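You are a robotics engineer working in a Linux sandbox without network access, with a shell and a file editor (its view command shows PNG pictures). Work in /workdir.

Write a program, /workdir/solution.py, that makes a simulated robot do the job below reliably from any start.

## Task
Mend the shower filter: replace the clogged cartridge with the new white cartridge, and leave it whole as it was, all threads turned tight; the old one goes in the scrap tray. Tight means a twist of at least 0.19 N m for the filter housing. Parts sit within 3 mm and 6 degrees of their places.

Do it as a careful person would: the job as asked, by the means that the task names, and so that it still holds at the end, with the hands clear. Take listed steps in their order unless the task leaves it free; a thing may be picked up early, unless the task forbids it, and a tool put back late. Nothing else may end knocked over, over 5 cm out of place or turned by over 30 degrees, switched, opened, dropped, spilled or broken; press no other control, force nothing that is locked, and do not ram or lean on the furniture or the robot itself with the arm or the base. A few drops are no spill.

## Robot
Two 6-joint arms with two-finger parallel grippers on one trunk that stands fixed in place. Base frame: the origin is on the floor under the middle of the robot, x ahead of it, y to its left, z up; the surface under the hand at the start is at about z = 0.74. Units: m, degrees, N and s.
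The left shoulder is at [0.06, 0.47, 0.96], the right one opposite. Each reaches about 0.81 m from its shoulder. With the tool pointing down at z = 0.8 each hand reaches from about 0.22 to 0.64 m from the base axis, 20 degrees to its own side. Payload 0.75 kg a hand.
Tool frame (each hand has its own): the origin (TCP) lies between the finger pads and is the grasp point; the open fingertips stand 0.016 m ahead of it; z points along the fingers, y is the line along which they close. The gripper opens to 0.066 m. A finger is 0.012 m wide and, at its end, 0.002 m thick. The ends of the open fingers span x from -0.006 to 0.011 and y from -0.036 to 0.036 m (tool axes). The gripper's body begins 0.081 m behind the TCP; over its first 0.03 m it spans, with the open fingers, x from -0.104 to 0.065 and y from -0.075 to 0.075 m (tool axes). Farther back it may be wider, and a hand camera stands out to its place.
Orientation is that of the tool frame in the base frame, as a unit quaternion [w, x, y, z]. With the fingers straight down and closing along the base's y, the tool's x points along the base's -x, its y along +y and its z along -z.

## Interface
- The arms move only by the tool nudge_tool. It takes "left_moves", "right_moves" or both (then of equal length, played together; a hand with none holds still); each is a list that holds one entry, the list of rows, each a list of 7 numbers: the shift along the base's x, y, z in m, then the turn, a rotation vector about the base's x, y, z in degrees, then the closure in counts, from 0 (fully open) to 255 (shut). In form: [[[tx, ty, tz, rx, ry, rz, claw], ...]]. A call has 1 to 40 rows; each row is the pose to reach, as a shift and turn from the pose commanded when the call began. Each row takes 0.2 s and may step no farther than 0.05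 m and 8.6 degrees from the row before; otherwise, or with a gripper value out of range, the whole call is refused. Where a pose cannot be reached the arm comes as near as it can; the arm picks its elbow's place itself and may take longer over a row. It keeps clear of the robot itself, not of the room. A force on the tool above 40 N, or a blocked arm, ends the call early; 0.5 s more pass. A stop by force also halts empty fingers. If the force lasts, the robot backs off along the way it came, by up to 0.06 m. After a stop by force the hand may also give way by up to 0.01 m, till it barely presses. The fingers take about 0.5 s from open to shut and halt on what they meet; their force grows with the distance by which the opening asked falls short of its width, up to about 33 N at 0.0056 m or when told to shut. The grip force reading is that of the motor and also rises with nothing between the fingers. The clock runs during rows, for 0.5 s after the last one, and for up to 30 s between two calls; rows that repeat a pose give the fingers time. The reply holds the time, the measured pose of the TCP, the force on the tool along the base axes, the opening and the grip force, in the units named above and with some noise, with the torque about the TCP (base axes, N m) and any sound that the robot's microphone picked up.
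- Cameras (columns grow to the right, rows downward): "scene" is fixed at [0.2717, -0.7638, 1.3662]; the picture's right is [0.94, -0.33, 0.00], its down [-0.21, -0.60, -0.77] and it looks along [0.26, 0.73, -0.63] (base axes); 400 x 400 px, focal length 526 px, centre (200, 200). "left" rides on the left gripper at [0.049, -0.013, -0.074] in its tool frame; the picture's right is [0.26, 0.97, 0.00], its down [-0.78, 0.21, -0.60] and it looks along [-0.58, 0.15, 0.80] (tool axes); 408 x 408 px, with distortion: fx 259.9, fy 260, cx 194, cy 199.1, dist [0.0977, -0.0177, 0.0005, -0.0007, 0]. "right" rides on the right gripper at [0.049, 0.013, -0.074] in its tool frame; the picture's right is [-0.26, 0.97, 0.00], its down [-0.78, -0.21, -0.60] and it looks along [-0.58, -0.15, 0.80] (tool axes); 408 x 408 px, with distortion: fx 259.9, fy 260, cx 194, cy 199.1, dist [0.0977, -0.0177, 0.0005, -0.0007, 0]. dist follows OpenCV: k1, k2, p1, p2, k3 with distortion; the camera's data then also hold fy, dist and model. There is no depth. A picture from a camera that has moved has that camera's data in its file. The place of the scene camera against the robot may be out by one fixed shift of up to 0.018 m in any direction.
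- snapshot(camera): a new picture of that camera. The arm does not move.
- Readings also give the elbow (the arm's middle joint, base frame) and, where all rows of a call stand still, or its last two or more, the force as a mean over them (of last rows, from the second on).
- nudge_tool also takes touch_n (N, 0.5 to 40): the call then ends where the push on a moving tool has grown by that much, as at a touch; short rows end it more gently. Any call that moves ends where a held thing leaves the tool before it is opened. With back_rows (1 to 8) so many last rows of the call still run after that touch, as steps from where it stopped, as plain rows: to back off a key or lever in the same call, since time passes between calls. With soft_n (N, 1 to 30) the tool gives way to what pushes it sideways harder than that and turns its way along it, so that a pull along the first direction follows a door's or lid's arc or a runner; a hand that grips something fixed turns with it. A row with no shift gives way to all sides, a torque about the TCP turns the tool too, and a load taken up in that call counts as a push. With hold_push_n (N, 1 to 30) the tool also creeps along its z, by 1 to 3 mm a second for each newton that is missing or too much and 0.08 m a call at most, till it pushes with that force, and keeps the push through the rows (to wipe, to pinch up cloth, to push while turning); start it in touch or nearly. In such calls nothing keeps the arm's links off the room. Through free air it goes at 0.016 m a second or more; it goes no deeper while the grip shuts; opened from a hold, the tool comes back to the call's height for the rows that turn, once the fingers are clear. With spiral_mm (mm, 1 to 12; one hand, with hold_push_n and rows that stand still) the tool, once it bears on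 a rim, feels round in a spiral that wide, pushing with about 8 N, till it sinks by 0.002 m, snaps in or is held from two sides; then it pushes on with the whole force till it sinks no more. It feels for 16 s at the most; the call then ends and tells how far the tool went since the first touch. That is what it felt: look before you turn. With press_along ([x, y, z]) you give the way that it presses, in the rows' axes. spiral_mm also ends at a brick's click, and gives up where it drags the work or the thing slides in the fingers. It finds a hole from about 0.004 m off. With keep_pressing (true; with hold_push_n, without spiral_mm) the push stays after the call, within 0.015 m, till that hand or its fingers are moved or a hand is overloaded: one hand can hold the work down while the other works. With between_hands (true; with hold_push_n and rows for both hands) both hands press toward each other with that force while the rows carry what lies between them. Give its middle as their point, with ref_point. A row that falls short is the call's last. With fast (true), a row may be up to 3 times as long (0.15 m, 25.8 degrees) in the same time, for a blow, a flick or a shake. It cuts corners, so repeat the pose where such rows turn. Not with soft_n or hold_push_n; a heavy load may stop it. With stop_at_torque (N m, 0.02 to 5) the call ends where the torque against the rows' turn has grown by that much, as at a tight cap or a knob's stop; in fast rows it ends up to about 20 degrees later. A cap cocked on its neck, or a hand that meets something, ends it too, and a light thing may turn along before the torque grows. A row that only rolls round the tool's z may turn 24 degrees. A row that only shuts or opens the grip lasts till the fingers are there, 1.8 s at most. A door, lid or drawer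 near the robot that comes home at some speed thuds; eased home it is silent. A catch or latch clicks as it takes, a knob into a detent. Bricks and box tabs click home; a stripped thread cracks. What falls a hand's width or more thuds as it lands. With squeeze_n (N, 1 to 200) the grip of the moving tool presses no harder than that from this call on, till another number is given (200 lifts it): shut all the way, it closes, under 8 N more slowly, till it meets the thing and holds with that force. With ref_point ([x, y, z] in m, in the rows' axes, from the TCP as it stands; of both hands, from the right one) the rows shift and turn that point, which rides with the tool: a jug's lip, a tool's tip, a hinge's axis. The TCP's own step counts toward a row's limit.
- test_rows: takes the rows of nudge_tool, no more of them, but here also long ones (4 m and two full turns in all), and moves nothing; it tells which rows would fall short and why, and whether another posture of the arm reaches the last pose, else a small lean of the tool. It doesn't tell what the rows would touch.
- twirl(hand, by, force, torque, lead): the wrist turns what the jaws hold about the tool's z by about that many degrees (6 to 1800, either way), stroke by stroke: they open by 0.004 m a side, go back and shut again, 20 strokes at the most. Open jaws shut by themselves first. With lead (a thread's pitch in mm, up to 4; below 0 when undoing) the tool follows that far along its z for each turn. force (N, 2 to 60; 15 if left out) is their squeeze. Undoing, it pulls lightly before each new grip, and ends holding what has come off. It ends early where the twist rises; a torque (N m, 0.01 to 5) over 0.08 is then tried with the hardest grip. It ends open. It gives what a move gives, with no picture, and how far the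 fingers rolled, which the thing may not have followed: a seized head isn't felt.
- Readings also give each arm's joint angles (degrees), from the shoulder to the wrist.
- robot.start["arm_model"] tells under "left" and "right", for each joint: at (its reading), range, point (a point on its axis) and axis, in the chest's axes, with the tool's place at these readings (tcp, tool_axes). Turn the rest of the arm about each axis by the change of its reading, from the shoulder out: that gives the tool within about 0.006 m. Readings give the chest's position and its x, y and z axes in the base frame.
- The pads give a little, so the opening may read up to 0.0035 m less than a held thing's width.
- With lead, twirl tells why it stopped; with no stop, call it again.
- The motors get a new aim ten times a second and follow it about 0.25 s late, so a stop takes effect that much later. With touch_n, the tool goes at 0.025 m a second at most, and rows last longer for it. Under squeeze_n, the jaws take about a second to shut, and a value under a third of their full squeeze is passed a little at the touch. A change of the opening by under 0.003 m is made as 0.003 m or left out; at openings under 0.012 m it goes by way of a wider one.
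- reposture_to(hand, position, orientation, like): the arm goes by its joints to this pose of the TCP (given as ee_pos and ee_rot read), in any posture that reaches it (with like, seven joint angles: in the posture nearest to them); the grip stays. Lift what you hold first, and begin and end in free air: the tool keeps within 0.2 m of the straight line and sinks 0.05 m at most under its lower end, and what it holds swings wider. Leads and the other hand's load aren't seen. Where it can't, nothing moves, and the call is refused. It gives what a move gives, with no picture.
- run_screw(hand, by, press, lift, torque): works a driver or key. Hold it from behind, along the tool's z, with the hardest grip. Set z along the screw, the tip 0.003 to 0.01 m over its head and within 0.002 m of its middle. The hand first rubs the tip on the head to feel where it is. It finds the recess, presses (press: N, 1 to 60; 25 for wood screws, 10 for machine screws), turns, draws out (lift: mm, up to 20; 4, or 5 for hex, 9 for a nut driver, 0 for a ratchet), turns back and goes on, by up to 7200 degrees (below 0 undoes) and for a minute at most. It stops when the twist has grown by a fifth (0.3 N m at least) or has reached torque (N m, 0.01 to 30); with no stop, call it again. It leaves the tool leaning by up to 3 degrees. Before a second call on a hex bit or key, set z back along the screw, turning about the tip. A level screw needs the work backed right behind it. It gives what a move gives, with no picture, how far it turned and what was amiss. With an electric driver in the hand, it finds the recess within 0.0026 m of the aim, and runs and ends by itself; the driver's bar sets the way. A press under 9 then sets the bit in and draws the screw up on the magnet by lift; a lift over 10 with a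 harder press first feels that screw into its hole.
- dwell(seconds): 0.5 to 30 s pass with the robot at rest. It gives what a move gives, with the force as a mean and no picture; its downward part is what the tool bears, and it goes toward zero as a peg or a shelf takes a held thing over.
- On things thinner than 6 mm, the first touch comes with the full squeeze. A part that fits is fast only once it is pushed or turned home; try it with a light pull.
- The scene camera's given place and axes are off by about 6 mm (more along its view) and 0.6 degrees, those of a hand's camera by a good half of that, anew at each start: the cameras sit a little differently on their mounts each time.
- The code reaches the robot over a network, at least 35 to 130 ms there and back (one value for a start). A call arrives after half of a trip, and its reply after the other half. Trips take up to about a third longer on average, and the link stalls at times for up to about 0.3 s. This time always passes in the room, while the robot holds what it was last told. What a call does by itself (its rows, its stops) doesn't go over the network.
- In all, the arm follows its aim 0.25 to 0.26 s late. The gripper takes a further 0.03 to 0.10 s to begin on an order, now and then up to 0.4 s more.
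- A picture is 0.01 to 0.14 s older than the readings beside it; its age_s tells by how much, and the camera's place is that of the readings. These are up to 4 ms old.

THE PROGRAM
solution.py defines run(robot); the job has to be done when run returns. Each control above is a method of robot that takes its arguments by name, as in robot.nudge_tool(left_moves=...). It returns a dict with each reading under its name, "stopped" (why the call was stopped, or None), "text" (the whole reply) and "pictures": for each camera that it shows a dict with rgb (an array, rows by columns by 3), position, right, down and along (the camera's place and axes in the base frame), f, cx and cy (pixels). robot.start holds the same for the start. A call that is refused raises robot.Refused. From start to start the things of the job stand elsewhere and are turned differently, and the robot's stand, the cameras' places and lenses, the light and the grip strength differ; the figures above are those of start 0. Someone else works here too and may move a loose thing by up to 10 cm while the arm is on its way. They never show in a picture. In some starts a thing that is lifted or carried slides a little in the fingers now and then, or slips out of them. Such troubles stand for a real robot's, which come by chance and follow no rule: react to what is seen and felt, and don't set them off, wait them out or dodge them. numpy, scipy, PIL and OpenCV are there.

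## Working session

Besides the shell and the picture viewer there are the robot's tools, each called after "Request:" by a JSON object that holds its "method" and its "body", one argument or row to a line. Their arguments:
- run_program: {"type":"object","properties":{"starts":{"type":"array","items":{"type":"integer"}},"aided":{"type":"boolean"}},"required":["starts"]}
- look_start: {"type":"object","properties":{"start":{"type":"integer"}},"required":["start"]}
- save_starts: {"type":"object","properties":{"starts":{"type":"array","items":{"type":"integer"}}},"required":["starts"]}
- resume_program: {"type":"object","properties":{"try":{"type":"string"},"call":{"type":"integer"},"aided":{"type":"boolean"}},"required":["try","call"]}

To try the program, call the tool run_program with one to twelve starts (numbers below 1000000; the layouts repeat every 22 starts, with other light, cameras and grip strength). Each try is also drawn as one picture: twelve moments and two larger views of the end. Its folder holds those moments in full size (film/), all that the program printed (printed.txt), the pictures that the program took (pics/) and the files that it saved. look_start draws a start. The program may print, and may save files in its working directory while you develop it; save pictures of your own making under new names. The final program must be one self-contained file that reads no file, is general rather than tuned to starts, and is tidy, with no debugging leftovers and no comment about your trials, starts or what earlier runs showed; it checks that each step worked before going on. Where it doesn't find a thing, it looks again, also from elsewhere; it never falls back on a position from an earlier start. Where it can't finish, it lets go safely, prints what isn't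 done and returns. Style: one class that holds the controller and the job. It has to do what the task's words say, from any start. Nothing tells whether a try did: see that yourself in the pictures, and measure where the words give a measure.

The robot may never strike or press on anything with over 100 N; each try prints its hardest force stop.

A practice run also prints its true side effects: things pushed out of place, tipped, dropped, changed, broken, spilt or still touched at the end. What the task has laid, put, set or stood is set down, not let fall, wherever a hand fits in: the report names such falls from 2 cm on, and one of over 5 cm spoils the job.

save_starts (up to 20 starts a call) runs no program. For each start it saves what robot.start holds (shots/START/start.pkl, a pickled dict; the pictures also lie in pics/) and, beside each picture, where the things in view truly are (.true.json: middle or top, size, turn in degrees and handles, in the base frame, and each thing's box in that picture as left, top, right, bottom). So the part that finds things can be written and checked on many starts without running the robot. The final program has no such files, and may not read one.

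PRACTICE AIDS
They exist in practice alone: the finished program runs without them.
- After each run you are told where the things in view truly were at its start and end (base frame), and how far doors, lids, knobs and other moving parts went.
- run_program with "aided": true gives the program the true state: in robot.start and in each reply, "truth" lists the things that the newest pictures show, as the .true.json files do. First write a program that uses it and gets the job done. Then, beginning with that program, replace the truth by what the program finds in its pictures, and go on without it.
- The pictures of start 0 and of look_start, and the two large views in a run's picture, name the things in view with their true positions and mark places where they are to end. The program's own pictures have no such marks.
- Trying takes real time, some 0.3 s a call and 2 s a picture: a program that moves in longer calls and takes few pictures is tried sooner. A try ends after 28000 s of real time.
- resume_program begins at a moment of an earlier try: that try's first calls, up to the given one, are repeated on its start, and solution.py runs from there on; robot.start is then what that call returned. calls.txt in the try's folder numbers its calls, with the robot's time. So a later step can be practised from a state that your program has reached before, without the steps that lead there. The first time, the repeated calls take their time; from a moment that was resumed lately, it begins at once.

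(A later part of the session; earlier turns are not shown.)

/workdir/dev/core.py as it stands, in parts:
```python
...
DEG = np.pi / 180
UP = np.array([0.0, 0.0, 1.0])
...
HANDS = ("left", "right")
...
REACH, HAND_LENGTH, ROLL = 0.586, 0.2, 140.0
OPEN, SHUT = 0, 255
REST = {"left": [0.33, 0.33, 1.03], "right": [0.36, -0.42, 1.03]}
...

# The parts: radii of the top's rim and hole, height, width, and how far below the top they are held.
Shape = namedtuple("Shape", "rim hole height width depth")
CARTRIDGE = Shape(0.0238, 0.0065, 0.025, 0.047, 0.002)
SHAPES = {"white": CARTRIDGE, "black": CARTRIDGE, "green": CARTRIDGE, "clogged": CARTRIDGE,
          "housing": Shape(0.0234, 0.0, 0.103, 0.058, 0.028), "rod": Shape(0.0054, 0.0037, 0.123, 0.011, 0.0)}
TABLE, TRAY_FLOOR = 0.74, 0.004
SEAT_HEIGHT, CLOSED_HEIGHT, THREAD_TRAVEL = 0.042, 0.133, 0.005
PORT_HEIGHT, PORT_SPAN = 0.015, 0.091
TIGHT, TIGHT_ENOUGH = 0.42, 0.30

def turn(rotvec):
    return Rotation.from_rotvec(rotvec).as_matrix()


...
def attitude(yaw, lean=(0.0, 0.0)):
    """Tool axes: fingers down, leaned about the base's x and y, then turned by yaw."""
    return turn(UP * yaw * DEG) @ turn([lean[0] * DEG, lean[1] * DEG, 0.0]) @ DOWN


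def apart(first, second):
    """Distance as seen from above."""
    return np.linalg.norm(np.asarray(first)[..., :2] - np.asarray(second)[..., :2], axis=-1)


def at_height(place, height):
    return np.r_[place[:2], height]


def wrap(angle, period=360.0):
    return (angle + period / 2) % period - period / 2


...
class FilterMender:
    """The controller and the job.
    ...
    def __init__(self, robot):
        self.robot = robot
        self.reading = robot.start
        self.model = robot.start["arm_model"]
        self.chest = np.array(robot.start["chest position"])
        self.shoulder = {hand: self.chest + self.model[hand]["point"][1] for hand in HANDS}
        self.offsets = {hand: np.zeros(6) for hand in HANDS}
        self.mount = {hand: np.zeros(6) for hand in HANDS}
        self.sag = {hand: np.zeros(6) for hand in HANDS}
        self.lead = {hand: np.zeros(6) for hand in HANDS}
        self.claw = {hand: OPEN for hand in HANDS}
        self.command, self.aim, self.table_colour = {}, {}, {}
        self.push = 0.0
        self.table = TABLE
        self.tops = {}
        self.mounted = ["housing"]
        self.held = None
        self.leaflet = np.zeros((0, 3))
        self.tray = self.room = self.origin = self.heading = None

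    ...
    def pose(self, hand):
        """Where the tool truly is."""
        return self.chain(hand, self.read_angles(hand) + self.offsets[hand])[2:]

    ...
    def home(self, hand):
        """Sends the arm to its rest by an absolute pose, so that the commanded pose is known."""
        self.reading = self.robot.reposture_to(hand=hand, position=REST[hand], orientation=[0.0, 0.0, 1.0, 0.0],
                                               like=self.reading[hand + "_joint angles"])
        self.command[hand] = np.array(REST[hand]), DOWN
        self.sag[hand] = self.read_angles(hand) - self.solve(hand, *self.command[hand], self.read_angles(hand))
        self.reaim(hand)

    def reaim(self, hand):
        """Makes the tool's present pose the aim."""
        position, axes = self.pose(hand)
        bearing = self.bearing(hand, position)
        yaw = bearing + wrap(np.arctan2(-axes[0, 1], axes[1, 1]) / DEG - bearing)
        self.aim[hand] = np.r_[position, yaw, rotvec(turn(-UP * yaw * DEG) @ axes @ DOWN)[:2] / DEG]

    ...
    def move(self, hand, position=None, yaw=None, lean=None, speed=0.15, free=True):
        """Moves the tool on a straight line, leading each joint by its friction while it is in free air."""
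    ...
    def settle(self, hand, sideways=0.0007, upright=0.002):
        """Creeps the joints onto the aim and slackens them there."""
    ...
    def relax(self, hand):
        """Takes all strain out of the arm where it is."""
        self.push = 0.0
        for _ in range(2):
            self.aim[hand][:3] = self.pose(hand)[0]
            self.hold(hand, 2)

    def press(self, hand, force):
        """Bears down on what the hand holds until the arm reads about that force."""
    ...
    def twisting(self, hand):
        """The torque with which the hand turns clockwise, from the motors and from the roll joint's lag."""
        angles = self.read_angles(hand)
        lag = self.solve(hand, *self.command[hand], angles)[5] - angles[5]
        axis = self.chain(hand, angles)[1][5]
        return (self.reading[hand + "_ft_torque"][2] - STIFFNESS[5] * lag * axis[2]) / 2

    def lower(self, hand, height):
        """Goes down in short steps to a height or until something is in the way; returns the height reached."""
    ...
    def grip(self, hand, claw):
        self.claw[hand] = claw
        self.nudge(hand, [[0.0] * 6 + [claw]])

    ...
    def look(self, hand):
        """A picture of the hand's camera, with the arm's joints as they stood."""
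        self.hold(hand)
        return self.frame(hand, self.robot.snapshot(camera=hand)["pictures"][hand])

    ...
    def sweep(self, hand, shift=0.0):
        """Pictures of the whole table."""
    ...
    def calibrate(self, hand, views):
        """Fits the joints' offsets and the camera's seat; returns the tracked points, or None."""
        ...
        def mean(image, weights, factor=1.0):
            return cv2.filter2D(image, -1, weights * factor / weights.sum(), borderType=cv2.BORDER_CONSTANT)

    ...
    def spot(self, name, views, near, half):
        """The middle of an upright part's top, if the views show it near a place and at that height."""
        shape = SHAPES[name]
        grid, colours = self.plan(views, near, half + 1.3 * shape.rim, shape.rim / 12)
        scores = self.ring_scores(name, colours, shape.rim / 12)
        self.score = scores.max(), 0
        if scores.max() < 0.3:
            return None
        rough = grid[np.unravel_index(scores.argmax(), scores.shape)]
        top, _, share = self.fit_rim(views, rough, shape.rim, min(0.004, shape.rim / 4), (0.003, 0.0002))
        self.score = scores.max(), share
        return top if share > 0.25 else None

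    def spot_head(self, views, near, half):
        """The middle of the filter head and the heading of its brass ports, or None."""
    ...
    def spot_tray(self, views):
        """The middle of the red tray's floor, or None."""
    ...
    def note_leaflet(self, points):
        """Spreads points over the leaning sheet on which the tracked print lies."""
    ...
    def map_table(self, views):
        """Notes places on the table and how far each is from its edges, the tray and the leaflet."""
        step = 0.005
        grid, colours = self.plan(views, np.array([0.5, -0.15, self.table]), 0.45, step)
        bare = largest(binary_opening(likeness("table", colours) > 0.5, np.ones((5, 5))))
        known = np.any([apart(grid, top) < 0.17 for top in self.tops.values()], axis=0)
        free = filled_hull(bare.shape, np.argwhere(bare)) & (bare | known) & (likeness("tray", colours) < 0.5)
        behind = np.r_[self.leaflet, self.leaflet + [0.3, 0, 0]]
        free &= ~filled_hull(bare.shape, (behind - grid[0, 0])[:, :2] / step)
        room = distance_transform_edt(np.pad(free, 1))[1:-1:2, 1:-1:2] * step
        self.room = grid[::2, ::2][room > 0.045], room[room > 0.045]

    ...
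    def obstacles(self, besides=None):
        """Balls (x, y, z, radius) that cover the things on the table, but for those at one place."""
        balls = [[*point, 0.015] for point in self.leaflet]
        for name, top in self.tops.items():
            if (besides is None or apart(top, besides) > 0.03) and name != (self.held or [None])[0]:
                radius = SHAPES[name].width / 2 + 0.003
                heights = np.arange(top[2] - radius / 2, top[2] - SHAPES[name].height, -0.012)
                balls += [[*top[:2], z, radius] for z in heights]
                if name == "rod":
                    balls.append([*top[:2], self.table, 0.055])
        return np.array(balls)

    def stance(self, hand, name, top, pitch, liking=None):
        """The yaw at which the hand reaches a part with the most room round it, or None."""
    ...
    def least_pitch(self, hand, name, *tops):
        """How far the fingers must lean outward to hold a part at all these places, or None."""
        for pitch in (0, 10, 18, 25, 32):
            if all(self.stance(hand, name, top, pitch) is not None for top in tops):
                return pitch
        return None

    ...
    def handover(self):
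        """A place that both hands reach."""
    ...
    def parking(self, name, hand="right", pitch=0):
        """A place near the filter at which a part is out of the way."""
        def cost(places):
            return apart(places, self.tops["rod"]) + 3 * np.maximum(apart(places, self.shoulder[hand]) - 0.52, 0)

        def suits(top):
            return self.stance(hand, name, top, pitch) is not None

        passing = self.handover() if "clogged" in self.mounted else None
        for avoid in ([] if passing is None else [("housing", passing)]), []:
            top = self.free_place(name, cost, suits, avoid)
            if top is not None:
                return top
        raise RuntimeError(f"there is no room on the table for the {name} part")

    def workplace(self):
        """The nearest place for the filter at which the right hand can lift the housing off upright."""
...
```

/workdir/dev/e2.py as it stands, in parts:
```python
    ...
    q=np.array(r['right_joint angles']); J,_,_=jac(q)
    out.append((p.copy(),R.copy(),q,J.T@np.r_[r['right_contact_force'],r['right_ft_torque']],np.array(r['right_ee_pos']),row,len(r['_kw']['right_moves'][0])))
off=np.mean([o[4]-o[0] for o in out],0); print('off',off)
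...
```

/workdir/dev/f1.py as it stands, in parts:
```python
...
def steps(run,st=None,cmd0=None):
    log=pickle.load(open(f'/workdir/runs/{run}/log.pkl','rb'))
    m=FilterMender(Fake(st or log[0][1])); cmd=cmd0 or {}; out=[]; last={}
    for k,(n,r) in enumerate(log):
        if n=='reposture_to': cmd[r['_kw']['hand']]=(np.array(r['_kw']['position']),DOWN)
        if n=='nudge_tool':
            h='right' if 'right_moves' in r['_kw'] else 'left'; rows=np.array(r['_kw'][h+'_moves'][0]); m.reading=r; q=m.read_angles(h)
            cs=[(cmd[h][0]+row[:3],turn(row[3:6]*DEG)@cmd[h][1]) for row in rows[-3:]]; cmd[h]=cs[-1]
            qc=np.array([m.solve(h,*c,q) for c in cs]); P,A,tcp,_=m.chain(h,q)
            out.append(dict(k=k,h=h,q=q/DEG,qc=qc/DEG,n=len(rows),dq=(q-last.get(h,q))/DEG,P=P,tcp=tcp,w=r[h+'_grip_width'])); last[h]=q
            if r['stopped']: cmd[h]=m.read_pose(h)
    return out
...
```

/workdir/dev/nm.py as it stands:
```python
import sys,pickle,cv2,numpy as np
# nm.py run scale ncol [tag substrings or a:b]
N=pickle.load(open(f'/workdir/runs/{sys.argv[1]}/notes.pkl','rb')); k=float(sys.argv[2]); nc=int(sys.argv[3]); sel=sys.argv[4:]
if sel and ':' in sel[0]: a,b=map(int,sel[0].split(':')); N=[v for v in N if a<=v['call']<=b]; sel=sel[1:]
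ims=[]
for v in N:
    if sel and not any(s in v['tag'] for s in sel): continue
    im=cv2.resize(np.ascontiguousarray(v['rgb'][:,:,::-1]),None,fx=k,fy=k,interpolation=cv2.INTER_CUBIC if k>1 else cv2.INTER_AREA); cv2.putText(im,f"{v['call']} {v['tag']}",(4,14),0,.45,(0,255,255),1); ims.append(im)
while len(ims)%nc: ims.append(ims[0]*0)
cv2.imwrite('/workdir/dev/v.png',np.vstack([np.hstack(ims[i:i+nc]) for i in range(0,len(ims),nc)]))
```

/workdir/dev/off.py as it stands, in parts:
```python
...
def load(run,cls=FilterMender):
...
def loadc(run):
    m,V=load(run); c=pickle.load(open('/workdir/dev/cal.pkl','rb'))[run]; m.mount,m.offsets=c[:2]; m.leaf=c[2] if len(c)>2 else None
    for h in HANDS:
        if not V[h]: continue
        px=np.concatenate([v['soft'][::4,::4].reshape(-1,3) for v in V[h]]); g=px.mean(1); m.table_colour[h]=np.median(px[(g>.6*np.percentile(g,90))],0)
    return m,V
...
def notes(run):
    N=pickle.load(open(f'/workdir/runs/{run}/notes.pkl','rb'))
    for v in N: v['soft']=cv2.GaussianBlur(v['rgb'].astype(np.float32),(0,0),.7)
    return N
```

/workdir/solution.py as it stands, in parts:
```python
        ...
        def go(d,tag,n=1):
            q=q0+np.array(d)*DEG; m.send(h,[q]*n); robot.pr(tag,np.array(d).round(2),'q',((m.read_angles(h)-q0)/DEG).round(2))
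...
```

View /workdir/runs/016_start22/film.png

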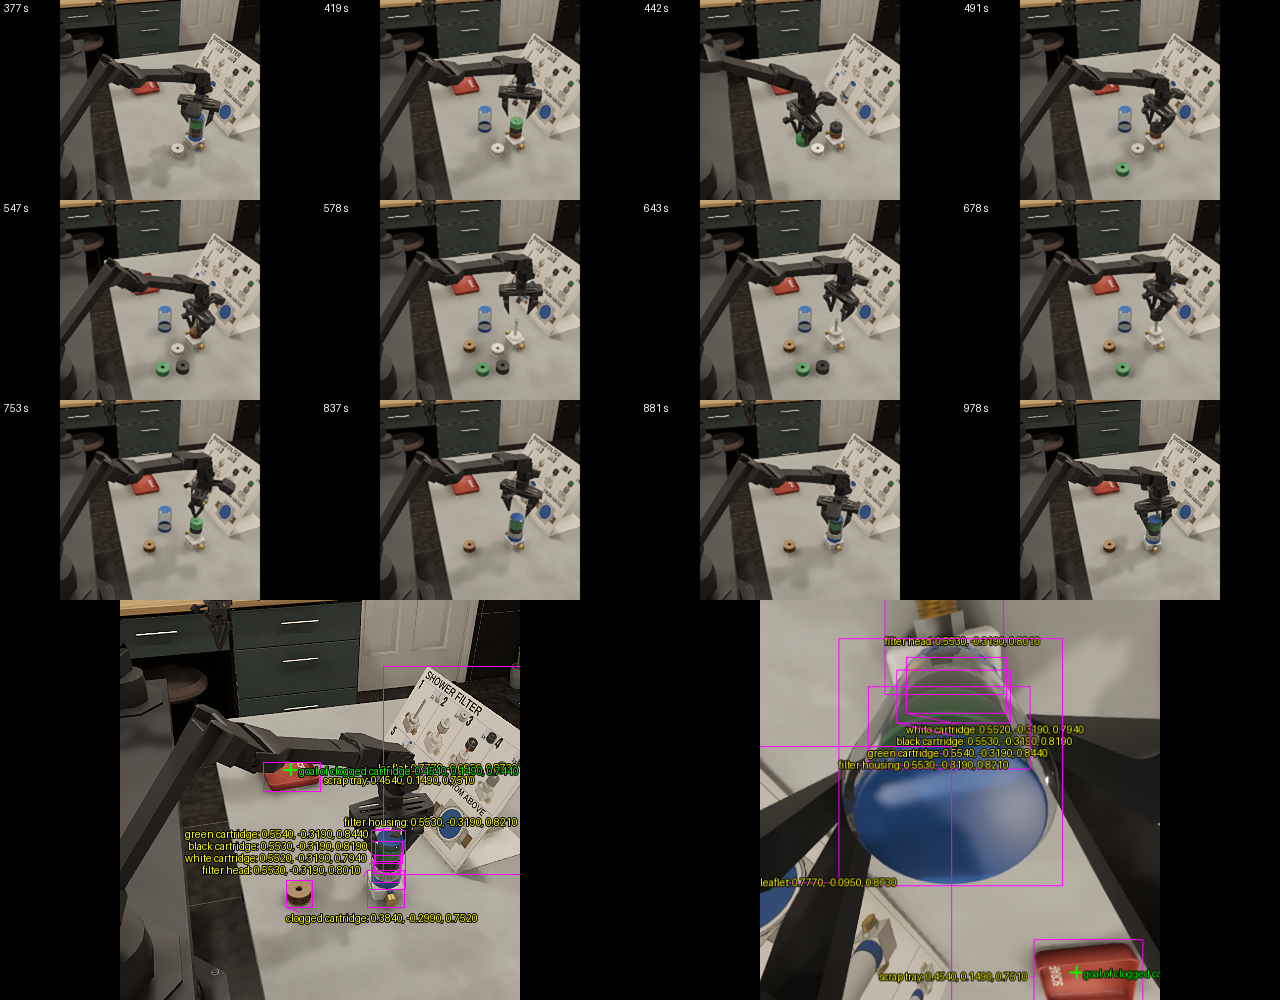

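```bash
cd /workdir/dev; python nm.py 015_start22 1 3 rod held lift | tail -3; python -c "
import pickle
N=pickle.load(open('/workdir/runs/015_start22/notes.pkl','rb')); print([(v['call'],v['tag']) for v in N])"; python nm.py 015_start22 1 3 345:420 ; head -30 ../runs/014_start22/dbg.txt
```

```text
[(257, 'lift0'), (259, 'lift'), (261, 'lift'), (263, 'lift'), (265, 'lift'), (267, 'carry'), (275, 'parked'), (279, 'green_rod'), (282, 'green_rod'), (293, 'green_around'), (297, 'green_gripped'), (299, 'green_held'), (301, 'green_held'), (314, 'green_table'), (316, 'green_table'), (320, 'black_rod'), (323, 'black_rod'), (338, 'black_around'), (342, 'black_gripped'), (344, 'black_held'), (346, 'black_held'), (355, 'black_table'), (357, 'black_table'), (361, 'clogged_rod'), (364, 'clogged_rod'), (378, 'clogged_around'), (382, 'clogged_gripped'), (384, 'clogged_held'), (386, 'clogged_held'), (394, 'clogged_table'), (396, 'clogged_table'), (399, 'rod'), (402, 'rod'), (405, 'rod')]
78 press r aim [ 567.3 -313.4  846.7] -123 err [ 0.2 -0.3 -0.6] [-0.   0.3 -0. ] F [-5.7, -1.8, 19.4] Tz -0.05 w 0.0572 head [ 570 -313  801] y-81 t0 | housing [ 570 -313  821] y-81 t0
79 turn r aim [ 567.3 -313.4  846.7] -103 err [ 0.2 -0.3 -0.8] [ 0.1  0.4 -1.8] F [7.6, 2.9, 21.3] Tz -0.27 w 0.0572 head [ 570 -313  801] y-81 t0 | housing [ 569 -313  821] y-63 t0
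80 turn r aim [ 567.3 -313.4  846.7] -83 err [ 0.1 -0.3 -0.7] [ 0.1  0.2 -0.5] F [-0.8, 0.2, 20.0] Tz -0.09 w 0.0572 head [ 569 -313  801] y-81 t0 | housing [ 569 -313  822] y-41 t0
81 turn r aim [ 567.3 -313.4  846.7] -63 err [ 0.1 -0.3 -0.6] [ 0.1  0.2 -0.6] F [9.0, 1.8, 21.6] Tz -0.05 w 0.0572 head [ 569 -313  801] y-81 t0 | housing [ 569 -313  822] y-21 t0
82 turn r aim [ 567.3 -313.4  846.7] 17 err [-0.3 -0.2 -0.1] [-0.   0.1 -0.6] F [1.4, 1.0, 11.0] Tz -0.07 w 0.0572 head [ 569 -313  801] y-80 t0 | housing [ 569 -313  822] y59 t0
83 turn r aim [ 567.3 -313.4  846.7] 87 err [-0.2 -0.   0.1] [ 0.1  0.1 -0.6] F [3.1, 0.7, 11.6] Tz -0.04 w 0.0572 head [ 569 -313  801] y-80 t0 | housing [ 569 -313  822] y129 t0
84 turn r aim [ 567.3 -313.4  846.7] 157 err [-0.2 -0.1  0.4] [ 0.1  0.3 -0.4] F [5.8, 2.9, 13.5] Tz -0.03 w 0.0572 head [ 569 -313  801] y-80 t0 | housing [ 569 -313  823] y-161 t0
86 slack r aim [ 566.9 -313.5  847.4] 157 err [-0.  0. -0.] [-0.   0.3 -0.1] F [-6.2, -2.9, 0.2] Tz -0.03 w 0.0572 head [ 569 -313  802] y-80 t0 | housing [ 569 -313  823] y-161 t0
87 CHECKPOINT s0
88 open r aim [ 566.9 -313.5  847.4] 157 err [-0.3 -0.2  0.1] [-0.1  0.4 -0.1] F [-2.2, -0.7, -0.8] Tz 0.02 w 0.066 head [ 569 -313  801] y-80 t0 | housing [ 569 -313  823] y-161 t0
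97 disc [ 0.5663 -0.3129  0.8765] 0.49074074074074076
111 shut r aim [ 566.3 -312.9  848.5] -123 err [-0.9 -1.7 -0.8] [-0.   0.3 -0.1] F [7.1, 2.1, 2.9] Tz 0.03 w 0.058 head [ 569 -312  802] y-80 t1 | housing [ 569 -312  823] y-161 t1
112 press r aim [ 565.4 -314.6  847.6] -123 err [ 0.2 -1.  -1.2] [ 0.  -0.2 -0.2] F [7.9, 2.2, 13.3] Tz 0.02 w 0.058 head [ 569 -313  801] y-80 t0 | housing [ 569 -313  823] y-161 t0
113 turn r aim [ 565.4 -314.6  847.6] -33 err [ 2.  -0.6 -0.2] [ 0.2 -0.5 -0.7] F [5.5, 1.7, 8.6] Tz -0.05 w 0.058 head [ 568 -313  802] y-80 t1 | housing [ 568 -313  824] y-72 t1
114 turn r aim [ 565.4 -314.6  847.6] 67 err [-0.8  4.6 -0.2] [ 0.4 -0.2 -0.4] F [3.3, 1.6, 13.2] Tz -0.02 w 0.058 head [ 566 -311  801] y-75 t0 | housing [ 566 -311  824] y29 t0
115 turn r aim [ 565.4 -314.6  847.6] 157 err [-3.5  3.4 -0.2] [0.  0.1 0. ] F [1.9, 1.8, 16.0] Tz -0.06 w 0.058 head [ 566 -311  801] y-75 t0 | housing [ 566 -311  824] y119 t0
117 slack r aim [ 561.8 -311.   847.7] 157 err [-0.  -0.   0.1] [-0.1  0.2 -0.1] F [-0.9, -0.4, 1.3] Tz -0.01 w 0.058 head [ 566 -311  802] y-75 t0 | housing [ 566 -311  824] y119 t0
118 CHECKPOINT s1
119 open r aim [ 561.8 -311.   847.7] 157 err [-0.7 -0.2 -3.7] [ 0.1 -0.1 -0.1] F [5.4, 0.7, -0.1] Tz 0.0 w 0.066 head [ 566 -311  801] y-75 t0 | housing [ 566 -311  824] y119 t0
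128 disc [ 0.5632 -0.3115  0.8782] 0.44907407407407407
138 shut r aim [ 563.2 -311.5  850.2] -123 err [ 0.1 -0.4  0.5] [ 0.   0.1 -0. ] F [5.3, 1.4, 1.7] Tz 0.04 w 0.0576 head [ 565 -312  802] y-75 t0 | housing [ 565 -312  824] y119 t0
139 press r aim [ 563.3 -311.9  850.7] -123 err [-0.  -0.2 -0.2] [ 0.1 -0.1 -0. ] F [3.9, 0.9, 12.0] Tz 0.01 w 0.0576 head [ 565 -312  801] y-75 t0 | housing [ 565 -312  824] y119 t0
140 turn r aim [ 563.3 -311.9  850.7] -33 err [-0.4 -0.2  0.1] [ 0.  -0.3 -0.1] F [6.0, 3.0, 14.3] Tz -0.04 w 0.0576 head [ 565 -312  801] y-75 t0 | housing [ 565 -312  825] y-151 t0
141 turn r aim [ 563.3 -311.9  850.7] 67 err [-0.5 -0.5  0.6] [ 0.  -0.3 -0.7] F [-6.7, -1.2, 8.5] Tz -0.06 w 0.0576 head [ 565 -312  801] y-75 t0 | housing [ 565 -312  825] y-51 t0
142 turn r aim [ 563.3 -311.9  850.7] 157 err [ 0.2 -0.8  1. ] [ 0.1 -0.1 -0.3] F [0.7, 0.5, 12.3] Tz -0.04 w 0.0574 head [ 565 -312  801] y-75 t0 | housing [ 565 -312  826] y39 t0
144 slack r aim [ 563.3 -312.6  852. ] 157 err [-0.1  0.1 -0. ] [ 0.  -0.1 -0.1] F [-3.0, -1.3, -0.9] Tz -0.04 w 0.0574 head [ 565 -312  802] y-75 t0 | housing [ 565 -312  826] y39 t0
145 CHECKPOINT s2
146 open r aim [ 563.3 -312.6  852. ] 157 err [-0.2  0.1 -1.9] [ 0.1 -0.2 -0.1] F [7.6, 2.8, 0.1] Tz 0.02 w 0.066 head [ 565 -312  801] y-75 t0 | housing [ 565 -312  826] y39 t0
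156 disc [ 0.5625 -0.3118  0.8795] 0.5509259259259259
163 shut r aim [ 562.5 -311.8  851.5] -123 err [0.8 0.3 0.1] [ 0.1 -0.3 -0. ] F [-2.3, -0.6, 1.0] Tz -0.01 w 0.0574 head [ 565 -312  802] y-75 t0 | housing [ 565 -312  826] y39 t0
```

View /workdir/dev/v.png

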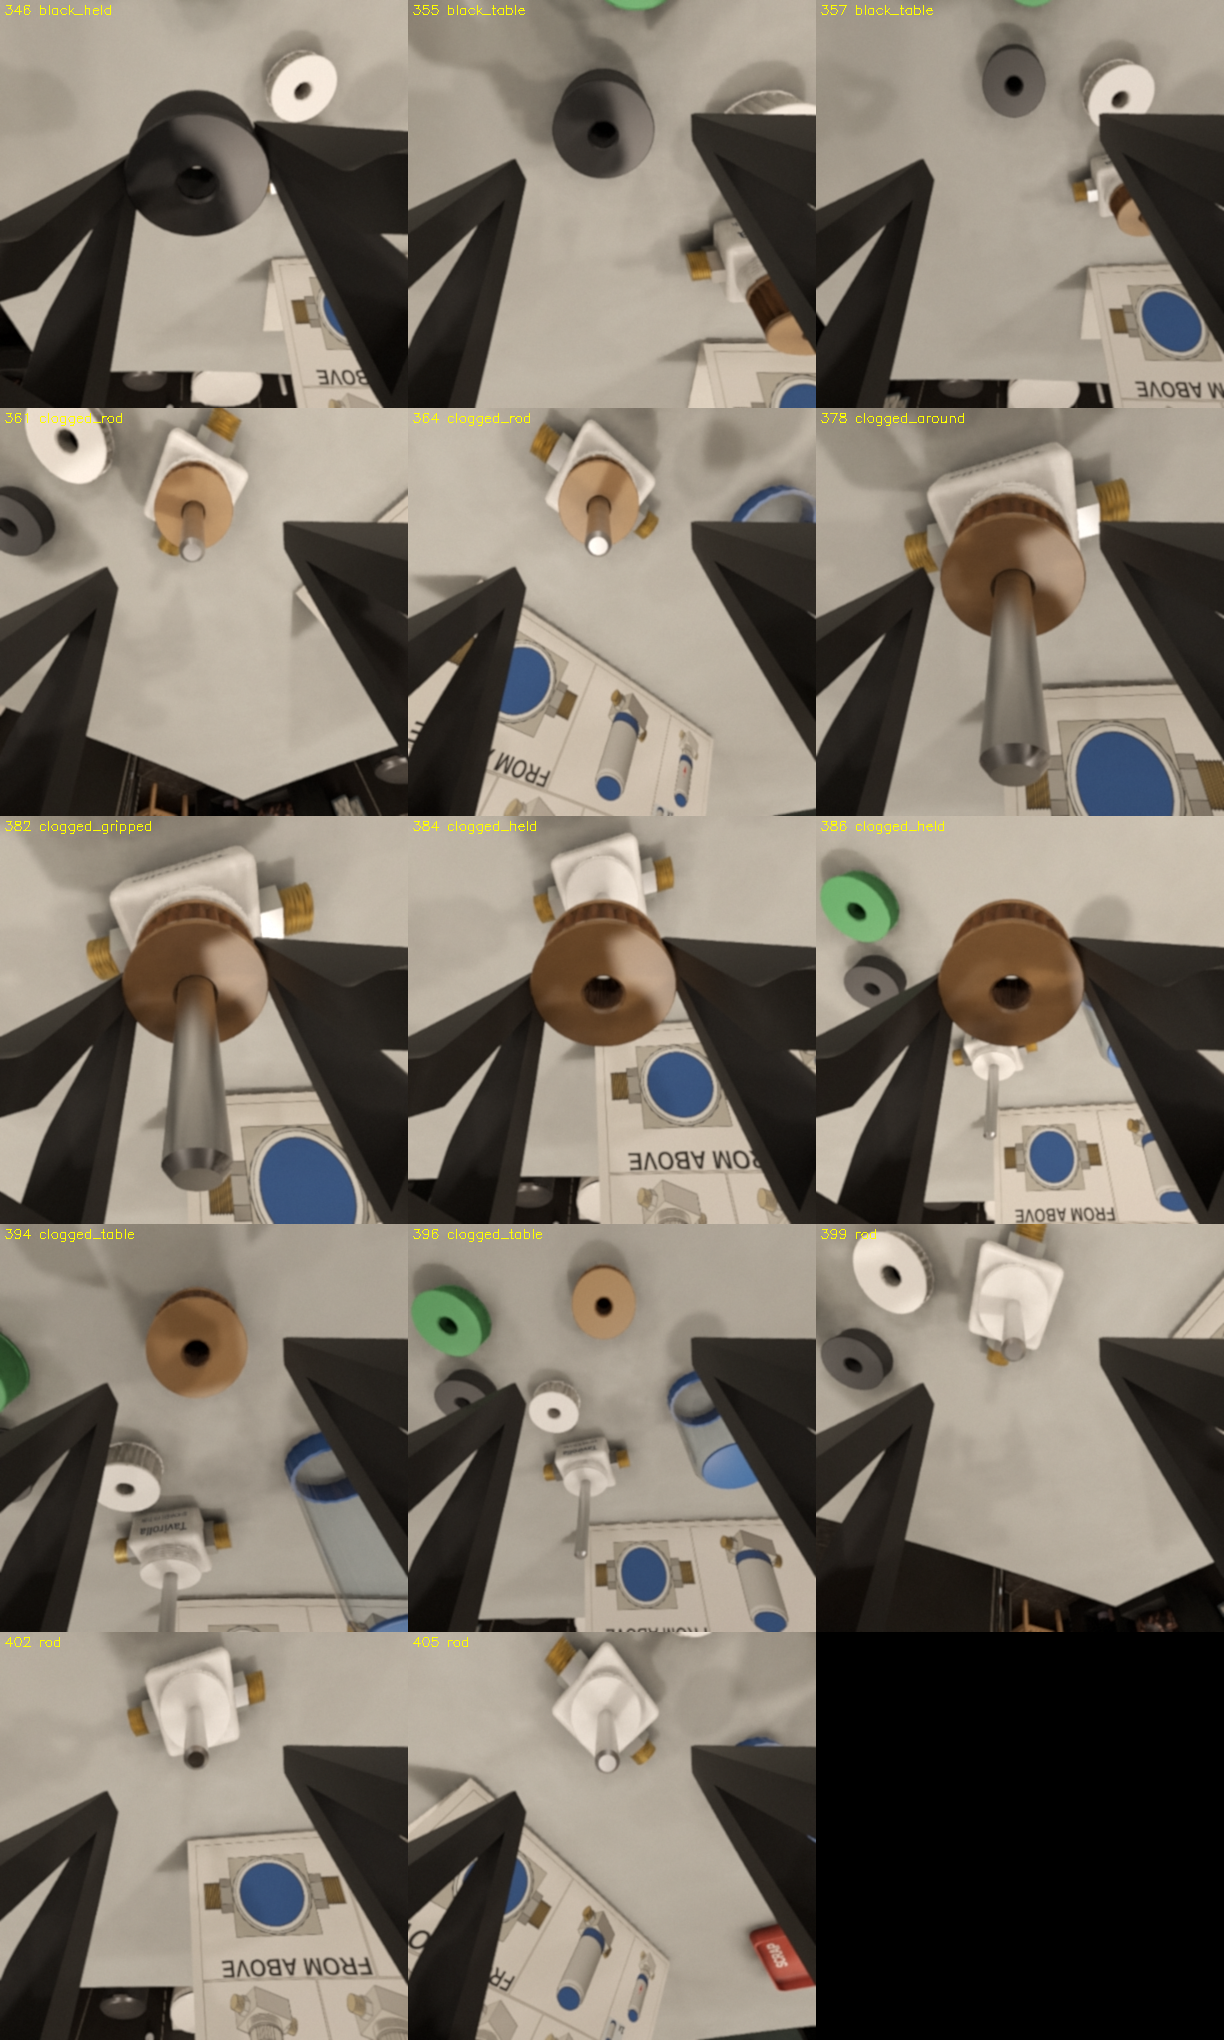

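```bash
cd /workdir/dev; cat > p_job.py <<'EOF'

    # Keeping track

    def seat(self, name):
        """Where a part's top is when it sits on the filter."""
        below = len([other for other in self.mounted if other != name])
        height = CLOSED_HEIGHT if name == "housing" else SEAT_HEIGHT + (below + 1) * CARTRIDGE.height
        return self.tops["rod"] + UP * (height - SHAPES["rod"].height)

    def note(self, name, top):
        """Records where a part's top is; what is on the filter goes with it."""
        together = ["rod", *self.mounted]
        if name in together:
            for other in set(together) & set(self.tops):
                self.tops[other] = at_height(top, self.tops[other][2])
        self.tops[name] = top

    def search(self, hand, name):
        """Looks over the whole table for a part that is not where it was."""
        for shift in SWEEP_SHIFTS:
            views = self.sweep(hand, shift)
            head = self.spot_head(views, self.tops["rod"], 0.15) if hand == "right" else None
            if head is not None:
                self.note("rod", at_height(head[0], self.tops["rod"][2]))
                if name == "rod":
                    return
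            seated = self.spot(name, views, self.seat(name), 0.03)
            loose = self.spot(name, views, at_height(WORK_AREA, self.table + SHAPES[name].height), 0.35)
            if seated is not None or loose is not None:
                self.mounted = [other for other in self.mounted if other != name] + [name] * (seated is not None)
                self.note(name, self.seat(name) if seated is not None else loose)
                return
        raise RuntimeError(f"the {name} part can't be found")

    def sight(self, hand, name, views, leeway):
        """Measures a part; if it is farther than leeway from where it was, that is a setback."""
        known = self.tops[name]
        seen = self.spot(name, views, known, 0.006 if name == "rod" else 0.1)
        if seen is None:
            self.search(hand, name)
            raise InterruptedError(f"the {name} part was not where it had been")
        self.note(name, seen)
        if apart(seen, known) > leeway:
            raise InterruptedError(f"the {name} part has moved by {apart(seen, known):.3f} m")
        return seen

    def viewpoint(self, name):
        """The place from which the hand looks down on a part."""
        top = self.tops[name]
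        rod = self.tops["rod"]
        return at_height(top, max(top[2] + 0.05, rod[2] + 0.036 if apart(top, rod) < 0.03 else 0))

    def gauge(self, name, side):
        """Measures a top on the filter from three sides; the wrist ends rolled to one side (1 or -1)."""
        views = []
        for roll in (-side * ROLL, 0, side * ROLL):
            self.travel("right", self.viewpoint(name), self.bearing("right", self.tops[name]) + roll)
            views.append(self.look("right"))
        return self.sight("right", name, views, 0.02)

    def offset_in_hand(self, hand):
        """Where the held part's top is from the TCP; a part that has slid in the fingers is a setback."""
        view = self.look(hand)
        tcp = self.pose(hand)[0]
        due = tcp + UP * SHAPES[self.held].depth
        top = self.spot(self.held, [view], due, 0.01)
        if top is None or np.linalg.norm(top - due) > 0.007:
            raise InterruptedError(f"the {self.held} part has slid in the fingers")
        return top - tcp

    # Handling

    def travel(self, hand, goal, yaw=None, pitch=0):
        """Rises over all that stands on the way, crosses, and comes down to the goal."""
        start = self.aim[hand][:3]
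        path = np.linspace(start, goal, 20)
        hanging = SHAPES[self.held].height - SHAPES[self.held].depth if self.held else 0.016
        clear = max([0.0] + [top[2] + hanging + 0.02 for name, top in self.tops.items()
                             if name != self.held and apart(path, top).min() < 0.14])
        if start[2] < clear - 0.002:
            self.move(hand, at_height(start, clear), speed=0.05)
        self.move(hand, at_height(goal, max(goal[2], clear)), yaw, (0, -pitch))
        if goal[2] < clear - 0.002:
            self.move(hand, goal, speed=0.08)

    def retire(self, hand):
        self.move(hand, self.aim[hand][:3] + UP * max(self.table + 0.17 - self.aim[hand][2], 0))
        self.travel(hand, np.array(REST[hand]), 0)

    def holding(self, hand, name):
        return abs(self.reading[hand + "_grip_width"] - SHAPES[name].width) < 0.004

    def take(self, hand, name, yaw, pitch=0):
        """Grips a part from above."""
        self.travel(hand, self.viewpoint(name), yaw, pitch)
        top = self.sight(hand, name, [self.look(hand)], 0.02)
        self.move(hand, at_height(top, self.aim[hand][2]))
        self.move(hand, top + 0.025 * UP, speed=0.08)
        top = self.sight(hand, name, [self.look(hand)], 0.004)
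        self.move(hand, top + 0.025 * UP)
        self.settle(hand, 0.001, 0.004)
        goal = top - UP * SHAPES[name].depth
        if self.lower(hand, goal[2]) > goal[2] + 0.007:
            raise InterruptedError(f"the fingers did not get round the {name} part")
        self.settle(hand)
        self.grip(hand, SHUT)
        if not self.holding(hand, name):
            raise InterruptedError(f"the {name} part is not in the grip")
        self.held = name
        self.relax(hand)

    def release(self, hand):
        """Lets go without strain and rises straight up, clear of the part."""
        depth = SHAPES[self.held].depth if self.held else SHAPES["housing"].depth
        self.reaim(hand)
        self.relax(hand)
        self.grip(hand, OPEN)
        self.held = None
        self.move(hand, self.aim[hand][:3] + UP * (depth + 0.04), speed=0.06)

    def lift(self, hand):
        """Lifts the held part off the table, or off the rod."""
        name = self.held
        base = self.tops["rod"][2] if name in self.mounted else self.table
        height = base + SHAPES[name].height - SHAPES[name].depth + 0.02
        self.move(hand, at_height(self.aim[hand], height), speed=0.03)
        self.mounted = [other for other in self.mounted if other != name]

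    def touch_down(self, hand, top):
        """Lowers the held part until it stands, and lets go."""
        name = self.held
        self.settle(hand, 0.002, 0.004)
        reached = self.lower(hand, top[2] - SHAPES[name].depth - 0.025) + SHAPES[name].depth
        if abs(reached - top[2]) > 0.018:
            raise InterruptedError(f"the {name} part did not come to stand")
        self.note(name, at_height(self.pose(hand)[0], top[2]))
        self.release(hand)

    def set_down(self, hand, top, pitch=0):
        """Stands the held part at a place and sees that it is there."""
        name = self.held
        yaw = self.stance(hand, name, top, pitch, self.aim[hand][3])
        if yaw is None:
            raise InterruptedError(f"the {hand} hand can't bring the {name} part there")
        self.travel(hand, top + UP * (0.02 - SHAPES[name].depth), yaw, pitch)
        self.touch_down(hand, top)
        self.sight(hand, name, [self.look(hand)], 0.02)

    def pick_up(self, hand, name, *goals):
        """Takes a part in a way in which the hand also gets it to the goals; returns the fingers' lean."""
        pitch = self.least_pitch(hand, name, self.tops[name], *goals)
        if pitch is None:
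            raise RuntimeError(f"the {hand} hand can't reach the {name} part")
        self.take(hand, name, self.stance(hand, name, self.tops[name], pitch), pitch)
        self.lift(hand)
        return pitch

    def thread_on(self, name):
        """Takes a part from the table and slides it down over the rod."""
        if self.least_pitch("right", name, self.tops[name]):
            pitch = self.pick_up("right", name)
            self.set_down("right", self.parking(name, "right", pitch), pitch)
        rod = self.gauge("rod", 1)
        self.pick_up("right", name)
        over = rod + UP * (SHAPES[name].height - SHAPES[name].depth + 0.02)
        self.check_filter(over)
        self.travel("right", over)
        offset = self.offset_in_hand("right")
        self.move("right", rod + UP * (SHAPES[name].height + 0.005) - offset, speed=0.05)
        self.settle("right")
        seat = self.seat(name) + UP * (THREAD_TRAVEL if name == "housing" else 0.0)
        reached = self.lower("right", seat[2] - offset[2] - 0.02) + offset[2]
        if abs(reached - seat[2]) > 0.005:
            raise InterruptedError(f"the {name} part stopped {reached - seat[2]:.3f} m from its seat")
        self.mounted.append(name)
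        self.tops[name] = seat
        self.release("right")
        self.travel("right", self.viewpoint(name))
        self.sight("right", name, [self.look("right")], 0.01)

    def check_filter(self, over):
        """Sees, past the part in the hand, that the filter still stands where it was measured."""
        rod = self.tops["rod"]
        bearing = self.bearing("right", rod)
        if self.mounted:
            self.travel("right", over + attitude(bearing + 90) @ [-0.02, 0.065, 0], bearing + 90)
            seen = self.spot(self.mounted[-1], [self.look("right")], self.seat(self.mounted[-1]), 0.01)
        else:
            self.travel("right", over, bearing + wrap(self.heading + 90 - bearing, 180))
            seen = (self.spot_head([self.look("right")], rod, 0.01) or [None])[0]
        if seen is None or apart(seen, rod) > 0.005:
            raise InterruptedError("the filter is not where it was measured")

    def screw(self, way, step):
        """One stroke of the held housing, undoing (1) or tightening (-1); returns the last torque against it."""
        end = self.bearing("right", self.aim["right"]) + way * ROLL
        self.press("right", PRESS)
        torques = [0.0]
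        while way * (end - self.aim["right"][3]) > 1 and (way > 0 or torques[-1] < TIGHT):
            angle = min(4.0 if way < 0 and torques[-1] > 0.14 else step, abs(end - self.aim["right"][3]))
            self.move("right", yaw=self.aim["right"][3] + way * angle, free=False)
            torques.append(-way * self.twisting("right"))
            self.push += np.clip(PRESS - self.reading["right_contact_force"][2], -6, 6) / 3
            self.push = min(self.push, PRESS + 12)
            if way < 0 and len(torques) > 8 and TIGHT_ENOUGH < max(torques[-4:]) < max(torques[-8:-4]) + 0.03:
                return max(torques[-4:])
        return torques[-1]

    def head_heading(self):
        """The heading of the head's ports, seen from above and a little behind."""
        rod = self.tops["rod"]
        bearing = self.bearing("right", rod)
        back = rod + UP * 0.09 - turn(UP * bearing * DEG) @ [0.05, 0, 0]
        for change in (0, 45, -45, 90):
            self.travel("right", back, bearing + wrap(self.heading + 90 + change - bearing, 180))
            head = self.spot_head([self.look("right")], rod, 0.01)
            if head is not None:
                return head[1]
        return None

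    def shift_filter(self, goal, twist=0.0):
        """Lifts the closed filter a little and stands it at a place, turned by some degrees."""
        top = self.tops["housing"]
        goal = at_height(goal, top[2])
        pitch = self.least_pitch("right", "housing", top, goal)
        if pitch is None:
            raise RuntimeError("the right hand can't reach the filter")
        farther = max(top, goal, key=lambda place: apart(place, self.shoulder["right"]))
        yaw = self.stance("right", "housing", farther, pitch)
        self.take("right", "housing", yaw - twist / 2, pitch)
        self.move("right", self.aim["right"][:3] + 0.022 * UP, speed=0.03)
        self.move("right", at_height(goal, self.aim["right"][2]), yaw + twist / 2, speed=0.06)
        self.touch_down("right", goal)
        self.sight("right", "housing", [self.look("right")], 0.02)

    def recover(self):
        """After a setback: sets down what is still held, and frees the hands."""
        for hand in HANDS:
            name = self.held
            if self.claw[hand] == SHUT and name and self.holding(hand, name):
                if name in self.mounted:
                    self.lower(hand, self.seat(name)[2] - SHAPES[name].depth - 0.01)
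                    self.release(hand)
                else:
                    pitch = -round(self.aim[hand][5])
                    self.set_down(hand, self.parking(name, hand, pitch), pitch)
            elif self.claw[hand] == SHUT or self.aim[hand][2] < self.table + 0.14:
                self.release(hand)

    # The job

    def calibrated_views(self, hand):
        """Sweeps the table with a hand until its calibration succeeds; gives the views and the tracked points."""
        views = []
        for shift in SWEEP_SHIFTS:
            views += self.sweep(hand, shift)
            points = self.calibrate(hand, views)
            if points is not None:
                self.reaim(hand)
                pixels = np.concatenate([view["soft"][::4, ::4].reshape(-1, 3) for view in views])
                bright = pixels.mean(axis=1) > 0.6 * np.percentile(pixels.mean(axis=1), 90)
                self.table_colour[hand] = np.median(pixels[bright], axis=0)
                return views, points
        raise RuntimeError(f"the {hand} arm can't be calibrated")

    def survey(self):
        for hand in HANDS:
            self.home(hand)
        views, _ = self.calibrated_views("left")
        self.tray = self.spot_tray(views)
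        for shift in SWEEP_SHIFTS:
            if self.tray is None:
                self.tray = self.spot_tray(self.sweep("left", shift))
        self.retire("left")
        views, points = self.calibrated_views("right")
        self.note_leaflet(points)
        for shift in (*SWEEP_SHIFTS, None):
            housing = self.spot("housing", views, at_height(WORK_AREA, TABLE + CLOSED_HEIGHT), 0.35)
            white = self.spot("white", views, at_height(WORK_AREA, TABLE + CARTRIDGE.height), 0.35)
            head = None if housing is None else self.spot_head(views, housing, 0.01)
            if head is not None and white is not None and self.tray is not None:
                break
            if shift is None:
                raise RuntimeError("the filter, the new cartridge or the tray can't be found")
            views = self.sweep("right", shift)
        self.table = (housing[2] - CLOSED_HEIGHT + white[2] - CARTRIDGE.height) / 2
        self.tops = {"housing": housing, "white": white, "rod": housing + UP * (SHAPES["rod"].height - CLOSED_HEIGHT)}
        self.heading = head[1]
        self.map_table(views)

    def draw_near(self):
        """Brings the filter to where the upright hand can lift the housing off."""
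        if self.least_pitch("right", "housing", self.tops["housing"]) != 0:
            goal = self.workplace()
            if goal is None:
                raise RuntimeError("there is no room to work on the filter")
            origin = self.tops["housing"]
            self.shift_filter(goal)
            self.origin = origin if self.origin is None else self.origin

    def open_filter(self):
        for _ in range(9):
            if "housing" not in self.mounted:
                return
            self.draw_near()
            top = self.gauge("housing", -1)
            if self.closed is None:
                self.closed = top[2]
                self.tops["rod"][2] = top[2] + SHAPES["rod"].height - CLOSED_HEIGHT
                self.origin = top if self.origin is None else self.origin
            self.take("right", "housing", self.bearing("right", top) - ROLL)
            self.screw(1, 35.0)
            if top[2] - self.closed < THREAD_TRAVEL - 0.001:
                self.release("right")
                continue
            self.reaim("right")
            self.relax("right")
            self.lift("right")
            self.set_down("right", self.parking("housing"))
        raise RuntimeError("the housing does not come loose")

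    def uncover(self):
        """Tells by its colour which cartridge is uppermost on the rod."""
        for _ in range(2):
            self.travel("right", self.viewpoint("rod"), self.bearing("right", self.tops["rod"]))
            views = [self.look("right")]
            for name in sorted({"green", "black", "clogged"} - set(self.tops)):
                top = self.spot(name, views, self.seat(None) + UP * CARTRIDGE.height * (len(self.mounted) - 1), 0.02)
                if top is not None:
                    self.mounted[-1] = name
                    self.order.insert(0, name)
                    return self.note(name, top)
            self.search("right", "rod")
        raise RuntimeError("the next cartridge can't be made out")

    def strip(self):
        """Takes the cartridges off the rod, down to the clogged one."""
        while "clogged" in self.mounted or "clogged" not in self.tops:
            if self.mounted[-1] is None:
                self.uncover()
            name = self.mounted[-1]
            place = self.handover() if name == "clogged" else self.parking(name)
            if place is None:
                raise RuntimeError("there is no place that both hands reach")
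            self.set_down("right", place, self.pick_up("right", name, place))

    def scrap(self):
        """The left hand takes the clogged cartridge to the tray."""
        self.retire("right")
        pitch = self.pick_up("left", "clogged", self.tray + UP * CARTRIDGE.height)
        place = self.tray + UP * CARTRIDGE.height
        yaw = self.stance("left", "clogged", place, pitch)
        self.travel("left", place + 0.1 * UP, yaw, pitch)
        self.look("left")
        self.set_down("left", place, pitch)
        del self.tops["clogged"]
        self.retire("left")

    def refit(self):
        for name in ["white", *self.order[1:], "housing"]:
            if name not in self.mounted:
                self.thread_on(name)

    def tighten(self):
        torque = 0.0
        for _ in range(9):
            top = self.gauge("housing", 1)
            if torque > TIGHT_ENOUGH:
                if top[2] - self.closed > 0.0015:
                    raise RuntimeError("the housing has jammed before it was home")
                return
            self.take("right", "housing", self.bearing("right", top) + ROLL)
            torque = self.screw(-1, 35.0 if top[2] - self.closed > 0.0025 else 12.0)
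            self.release("right")
        raise RuntimeError("the housing does not get tight")

    def put_back(self):
        """Stands the filter as it stood."""
        heading = self.head_heading()
        twist = 0.0 if heading is None else wrap(self.heading - heading, 180)
        if abs(twist) > 5:
            self.shift_filter(self.tops["housing"], twist)
        if apart(self.tops["housing"], self.origin) > 0.01:
            self.shift_filter(self.origin)
        self.retire("right")

    def persist(self, step):
        """Carries out a step, anew after each setback."""
        for attempt in range(8):
            try:
                if attempt:
                    self.recover()
                return step()
            except InterruptedError as setback:
                print(f"Setback: {setback}")
        raise RuntimeError("too many setbacks")

    def mend(self):
        steps = [("looking over the table", self.survey), ("taking the housing off", self.open_filter),
                 ("taking the clogged cartridge out", self.strip), ("scrapping the clogged cartridge", self.scrap),
                 ("putting the filter together", self.refit), ("tightening the housing", self.tighten),
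                 ("putting the filter back in its place", self.put_back)]
        try:
            while steps:
                self.persist(steps[0][1])
                steps.pop(0)
            print("The filter is mended.")
        except (RuntimeError, self.robot.Refused) as trouble:
            print(f"Stopped: {trouble}. Not done: {', '.join(name for name, _ in steps)}.")


def run(robot):
    FilterMender(robot).mend()
EOF
python - <<'EOF'
import re
p='/workdir/dev/p_head.py'; s=open(p).read()
s=s.replace('''        self.mounted = ["housing"]
        self.held = None
''','''        self.mounted = [None, None, None, "housing"]
        self.order = []
        self.held = None
''').replace("self.tray = self.room = self.origin = self.heading = None","self.tray = self.room = self.origin = self.heading = self.closed = None")
s=s.replace("TIGHT, TIGHT_ENOUGH = 0.42, 0.30","PRESS, TIGHT, TIGHT_ENOUGH = 20.0, 0.42, 0.30")
s=s.replace('''}

# The parts:''','''}
SWEEP_SHIFTS = (0.0, 0.035, -0.03)
WORK_AREA = np.array([0.5, -0.15])

# The parts:''')
s=s.replace('"rod": Shape(0.0054, 0.0037, 0.123, 0.011, 0.0)','"rod": Shape(0.0054, 0.0037, 0.123, 0.047, 0.0)')
open(p,'w').write(s)
p='/workdir/dev/p_see.py'; s=open(p).read()
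s=s.replace("name != (self.held or [None])[0]","name != self.held")
s=s.replace('''passing = self.handover() if "clogged" in self.mounted else None''','''passing = self.handover() if "clogged" not in self.order else None''')
s=s.replace("np.array([0.5, -0.15, self.table]), 0.45","at_height(WORK_AREA, self.table), 0.45")
s=s.replace("if scores.max() < 0.3:","if scores.max() < 0.36:")
open(p,'w').write(s)
p='/workdir/dev/p_job.py'; s=open(p).read()
s=s.replace('''self.seat(None) + UP * CARTRIDGE.height * (len(self.mounted) - 1), 0.02)''','''self.seat(name) - UP * CARTRIDGE.height, 0.02)''')
open(p,'w').write(s)
EOF
cat > mk.sh <<'EOF'
#!/bin/sh
cd /workdir/dev; (cat p_head.py; echo; cat p_see.py p_job.py) > core.py; python -c "import core"
EOF
chmod +x mk.sh; ./mk.sh
cat > t1.py <<'EOF'
from off import *
for s in range(22,33):
    m,V=loadc(f'012_start{s}'); th=V['right'][-1]['truth']; t0=time.time()
    vs=V['right']
    housing=m.spot('housing',vs,at_height(WORK_AREA,TABLE+CLOSED_HEIGHT),.35); s1=m.score
    white=m.spot('white',vs,at_height(WORK_AREA,TABLE+.025),.35); s2=m.score
    head=None if housing is None else m.spot_head(vs,housing,.01)
    tray=m.spot_tray(V['left'])
    e=lambda a,n: None if a is None else ((a-top(th,n))*1000).round(1)
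    print(s,e(housing,'filter housing'),np.round(s1,2),e(white,'white cartridge'),np.round(s2,2),head and round(wrap(head[1]-th['filter head']['yaw'],180),1),None if tray is None else ((tray-th['scrap']['top'])*1000).round(),round(time.time()-t0,1), type(m.leaf))
EOF
python t1.py
```

```text
22 [-2.5 -0.1  0.3] [0.87 0.42] [-2.1 -0.7  0.6] [0.96 0.63] 0.6 [-7. -4.  0.] 1.2 <class 'dict'>
23 [-2.1 -2.8 -0.9] [0.86 0.45] [-2.9 -3.3 -0.6] [0.94 0.6 ] 0.3 [  2. -18.   0.] 1.0 <class 'dict'>
24 [ 0.8 -5.2 -1. ] [0.84 0.69] [ 0.  -3.5 -0.5] [0.95 0.6 ] None [ 4. -3.  0.] 1.1 <class 'dict'>
25 [-12.1   2.8  -4.2] [0.72 0.4 ] [-11.2   2.8  -3.3] [0.94 0.69] None [ 1. -0.  0.] 1.2 <class 'dict'>
26 [-7.8  4.7  2.4] [0.88 0.44] [-6.2  5.1  3.2] [0.95 0.61] None [18. 11.  0.] 1.1 <class 'dict'>
27 [ 0.7 -8.  -0.5] [0.88 0.59] [-1.8 -5.8  0.3] [0.94 0.47] -0.8 [ 4. -5.  0.] 1.1 <class 'dict'>
28 [-1.5 -6.2 -5.2] [0.69 0.56] [-2.9 -5.2 -3.8] [0.94 0.61] None [ 5. -7.  0.] 1.0 <class 'dict'>
29 [-0.9  4.7  2.8] [0.87 0.55] [1.3 4.2 2.3] [0.94 0.57] 0.5 [ 5. -2.  0.] 0.9 <class 'dict'>
30 [-6.3  9.6 -1.4] [0.88 0.37] [-2.8  8.5 -1.3] [0.94 0.48] 1.0 [3. 9. 0.] 1.0 <class 'dict'>
31 [-0.3  9.  -0.2] [0.86 0.68] [0.8 7.  0.3] [0.92 0.62] -0.0 [-12.  -8.   0.] 1.0 <class 'dict'>
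32 [-2.3 -2.6 -0.4] [0.9  0.72] [-3.  -1.6 -0.4] [0.94 0.62] 1.0 [ 7. -2.  0.] 1.0 <class 'dict'>
```

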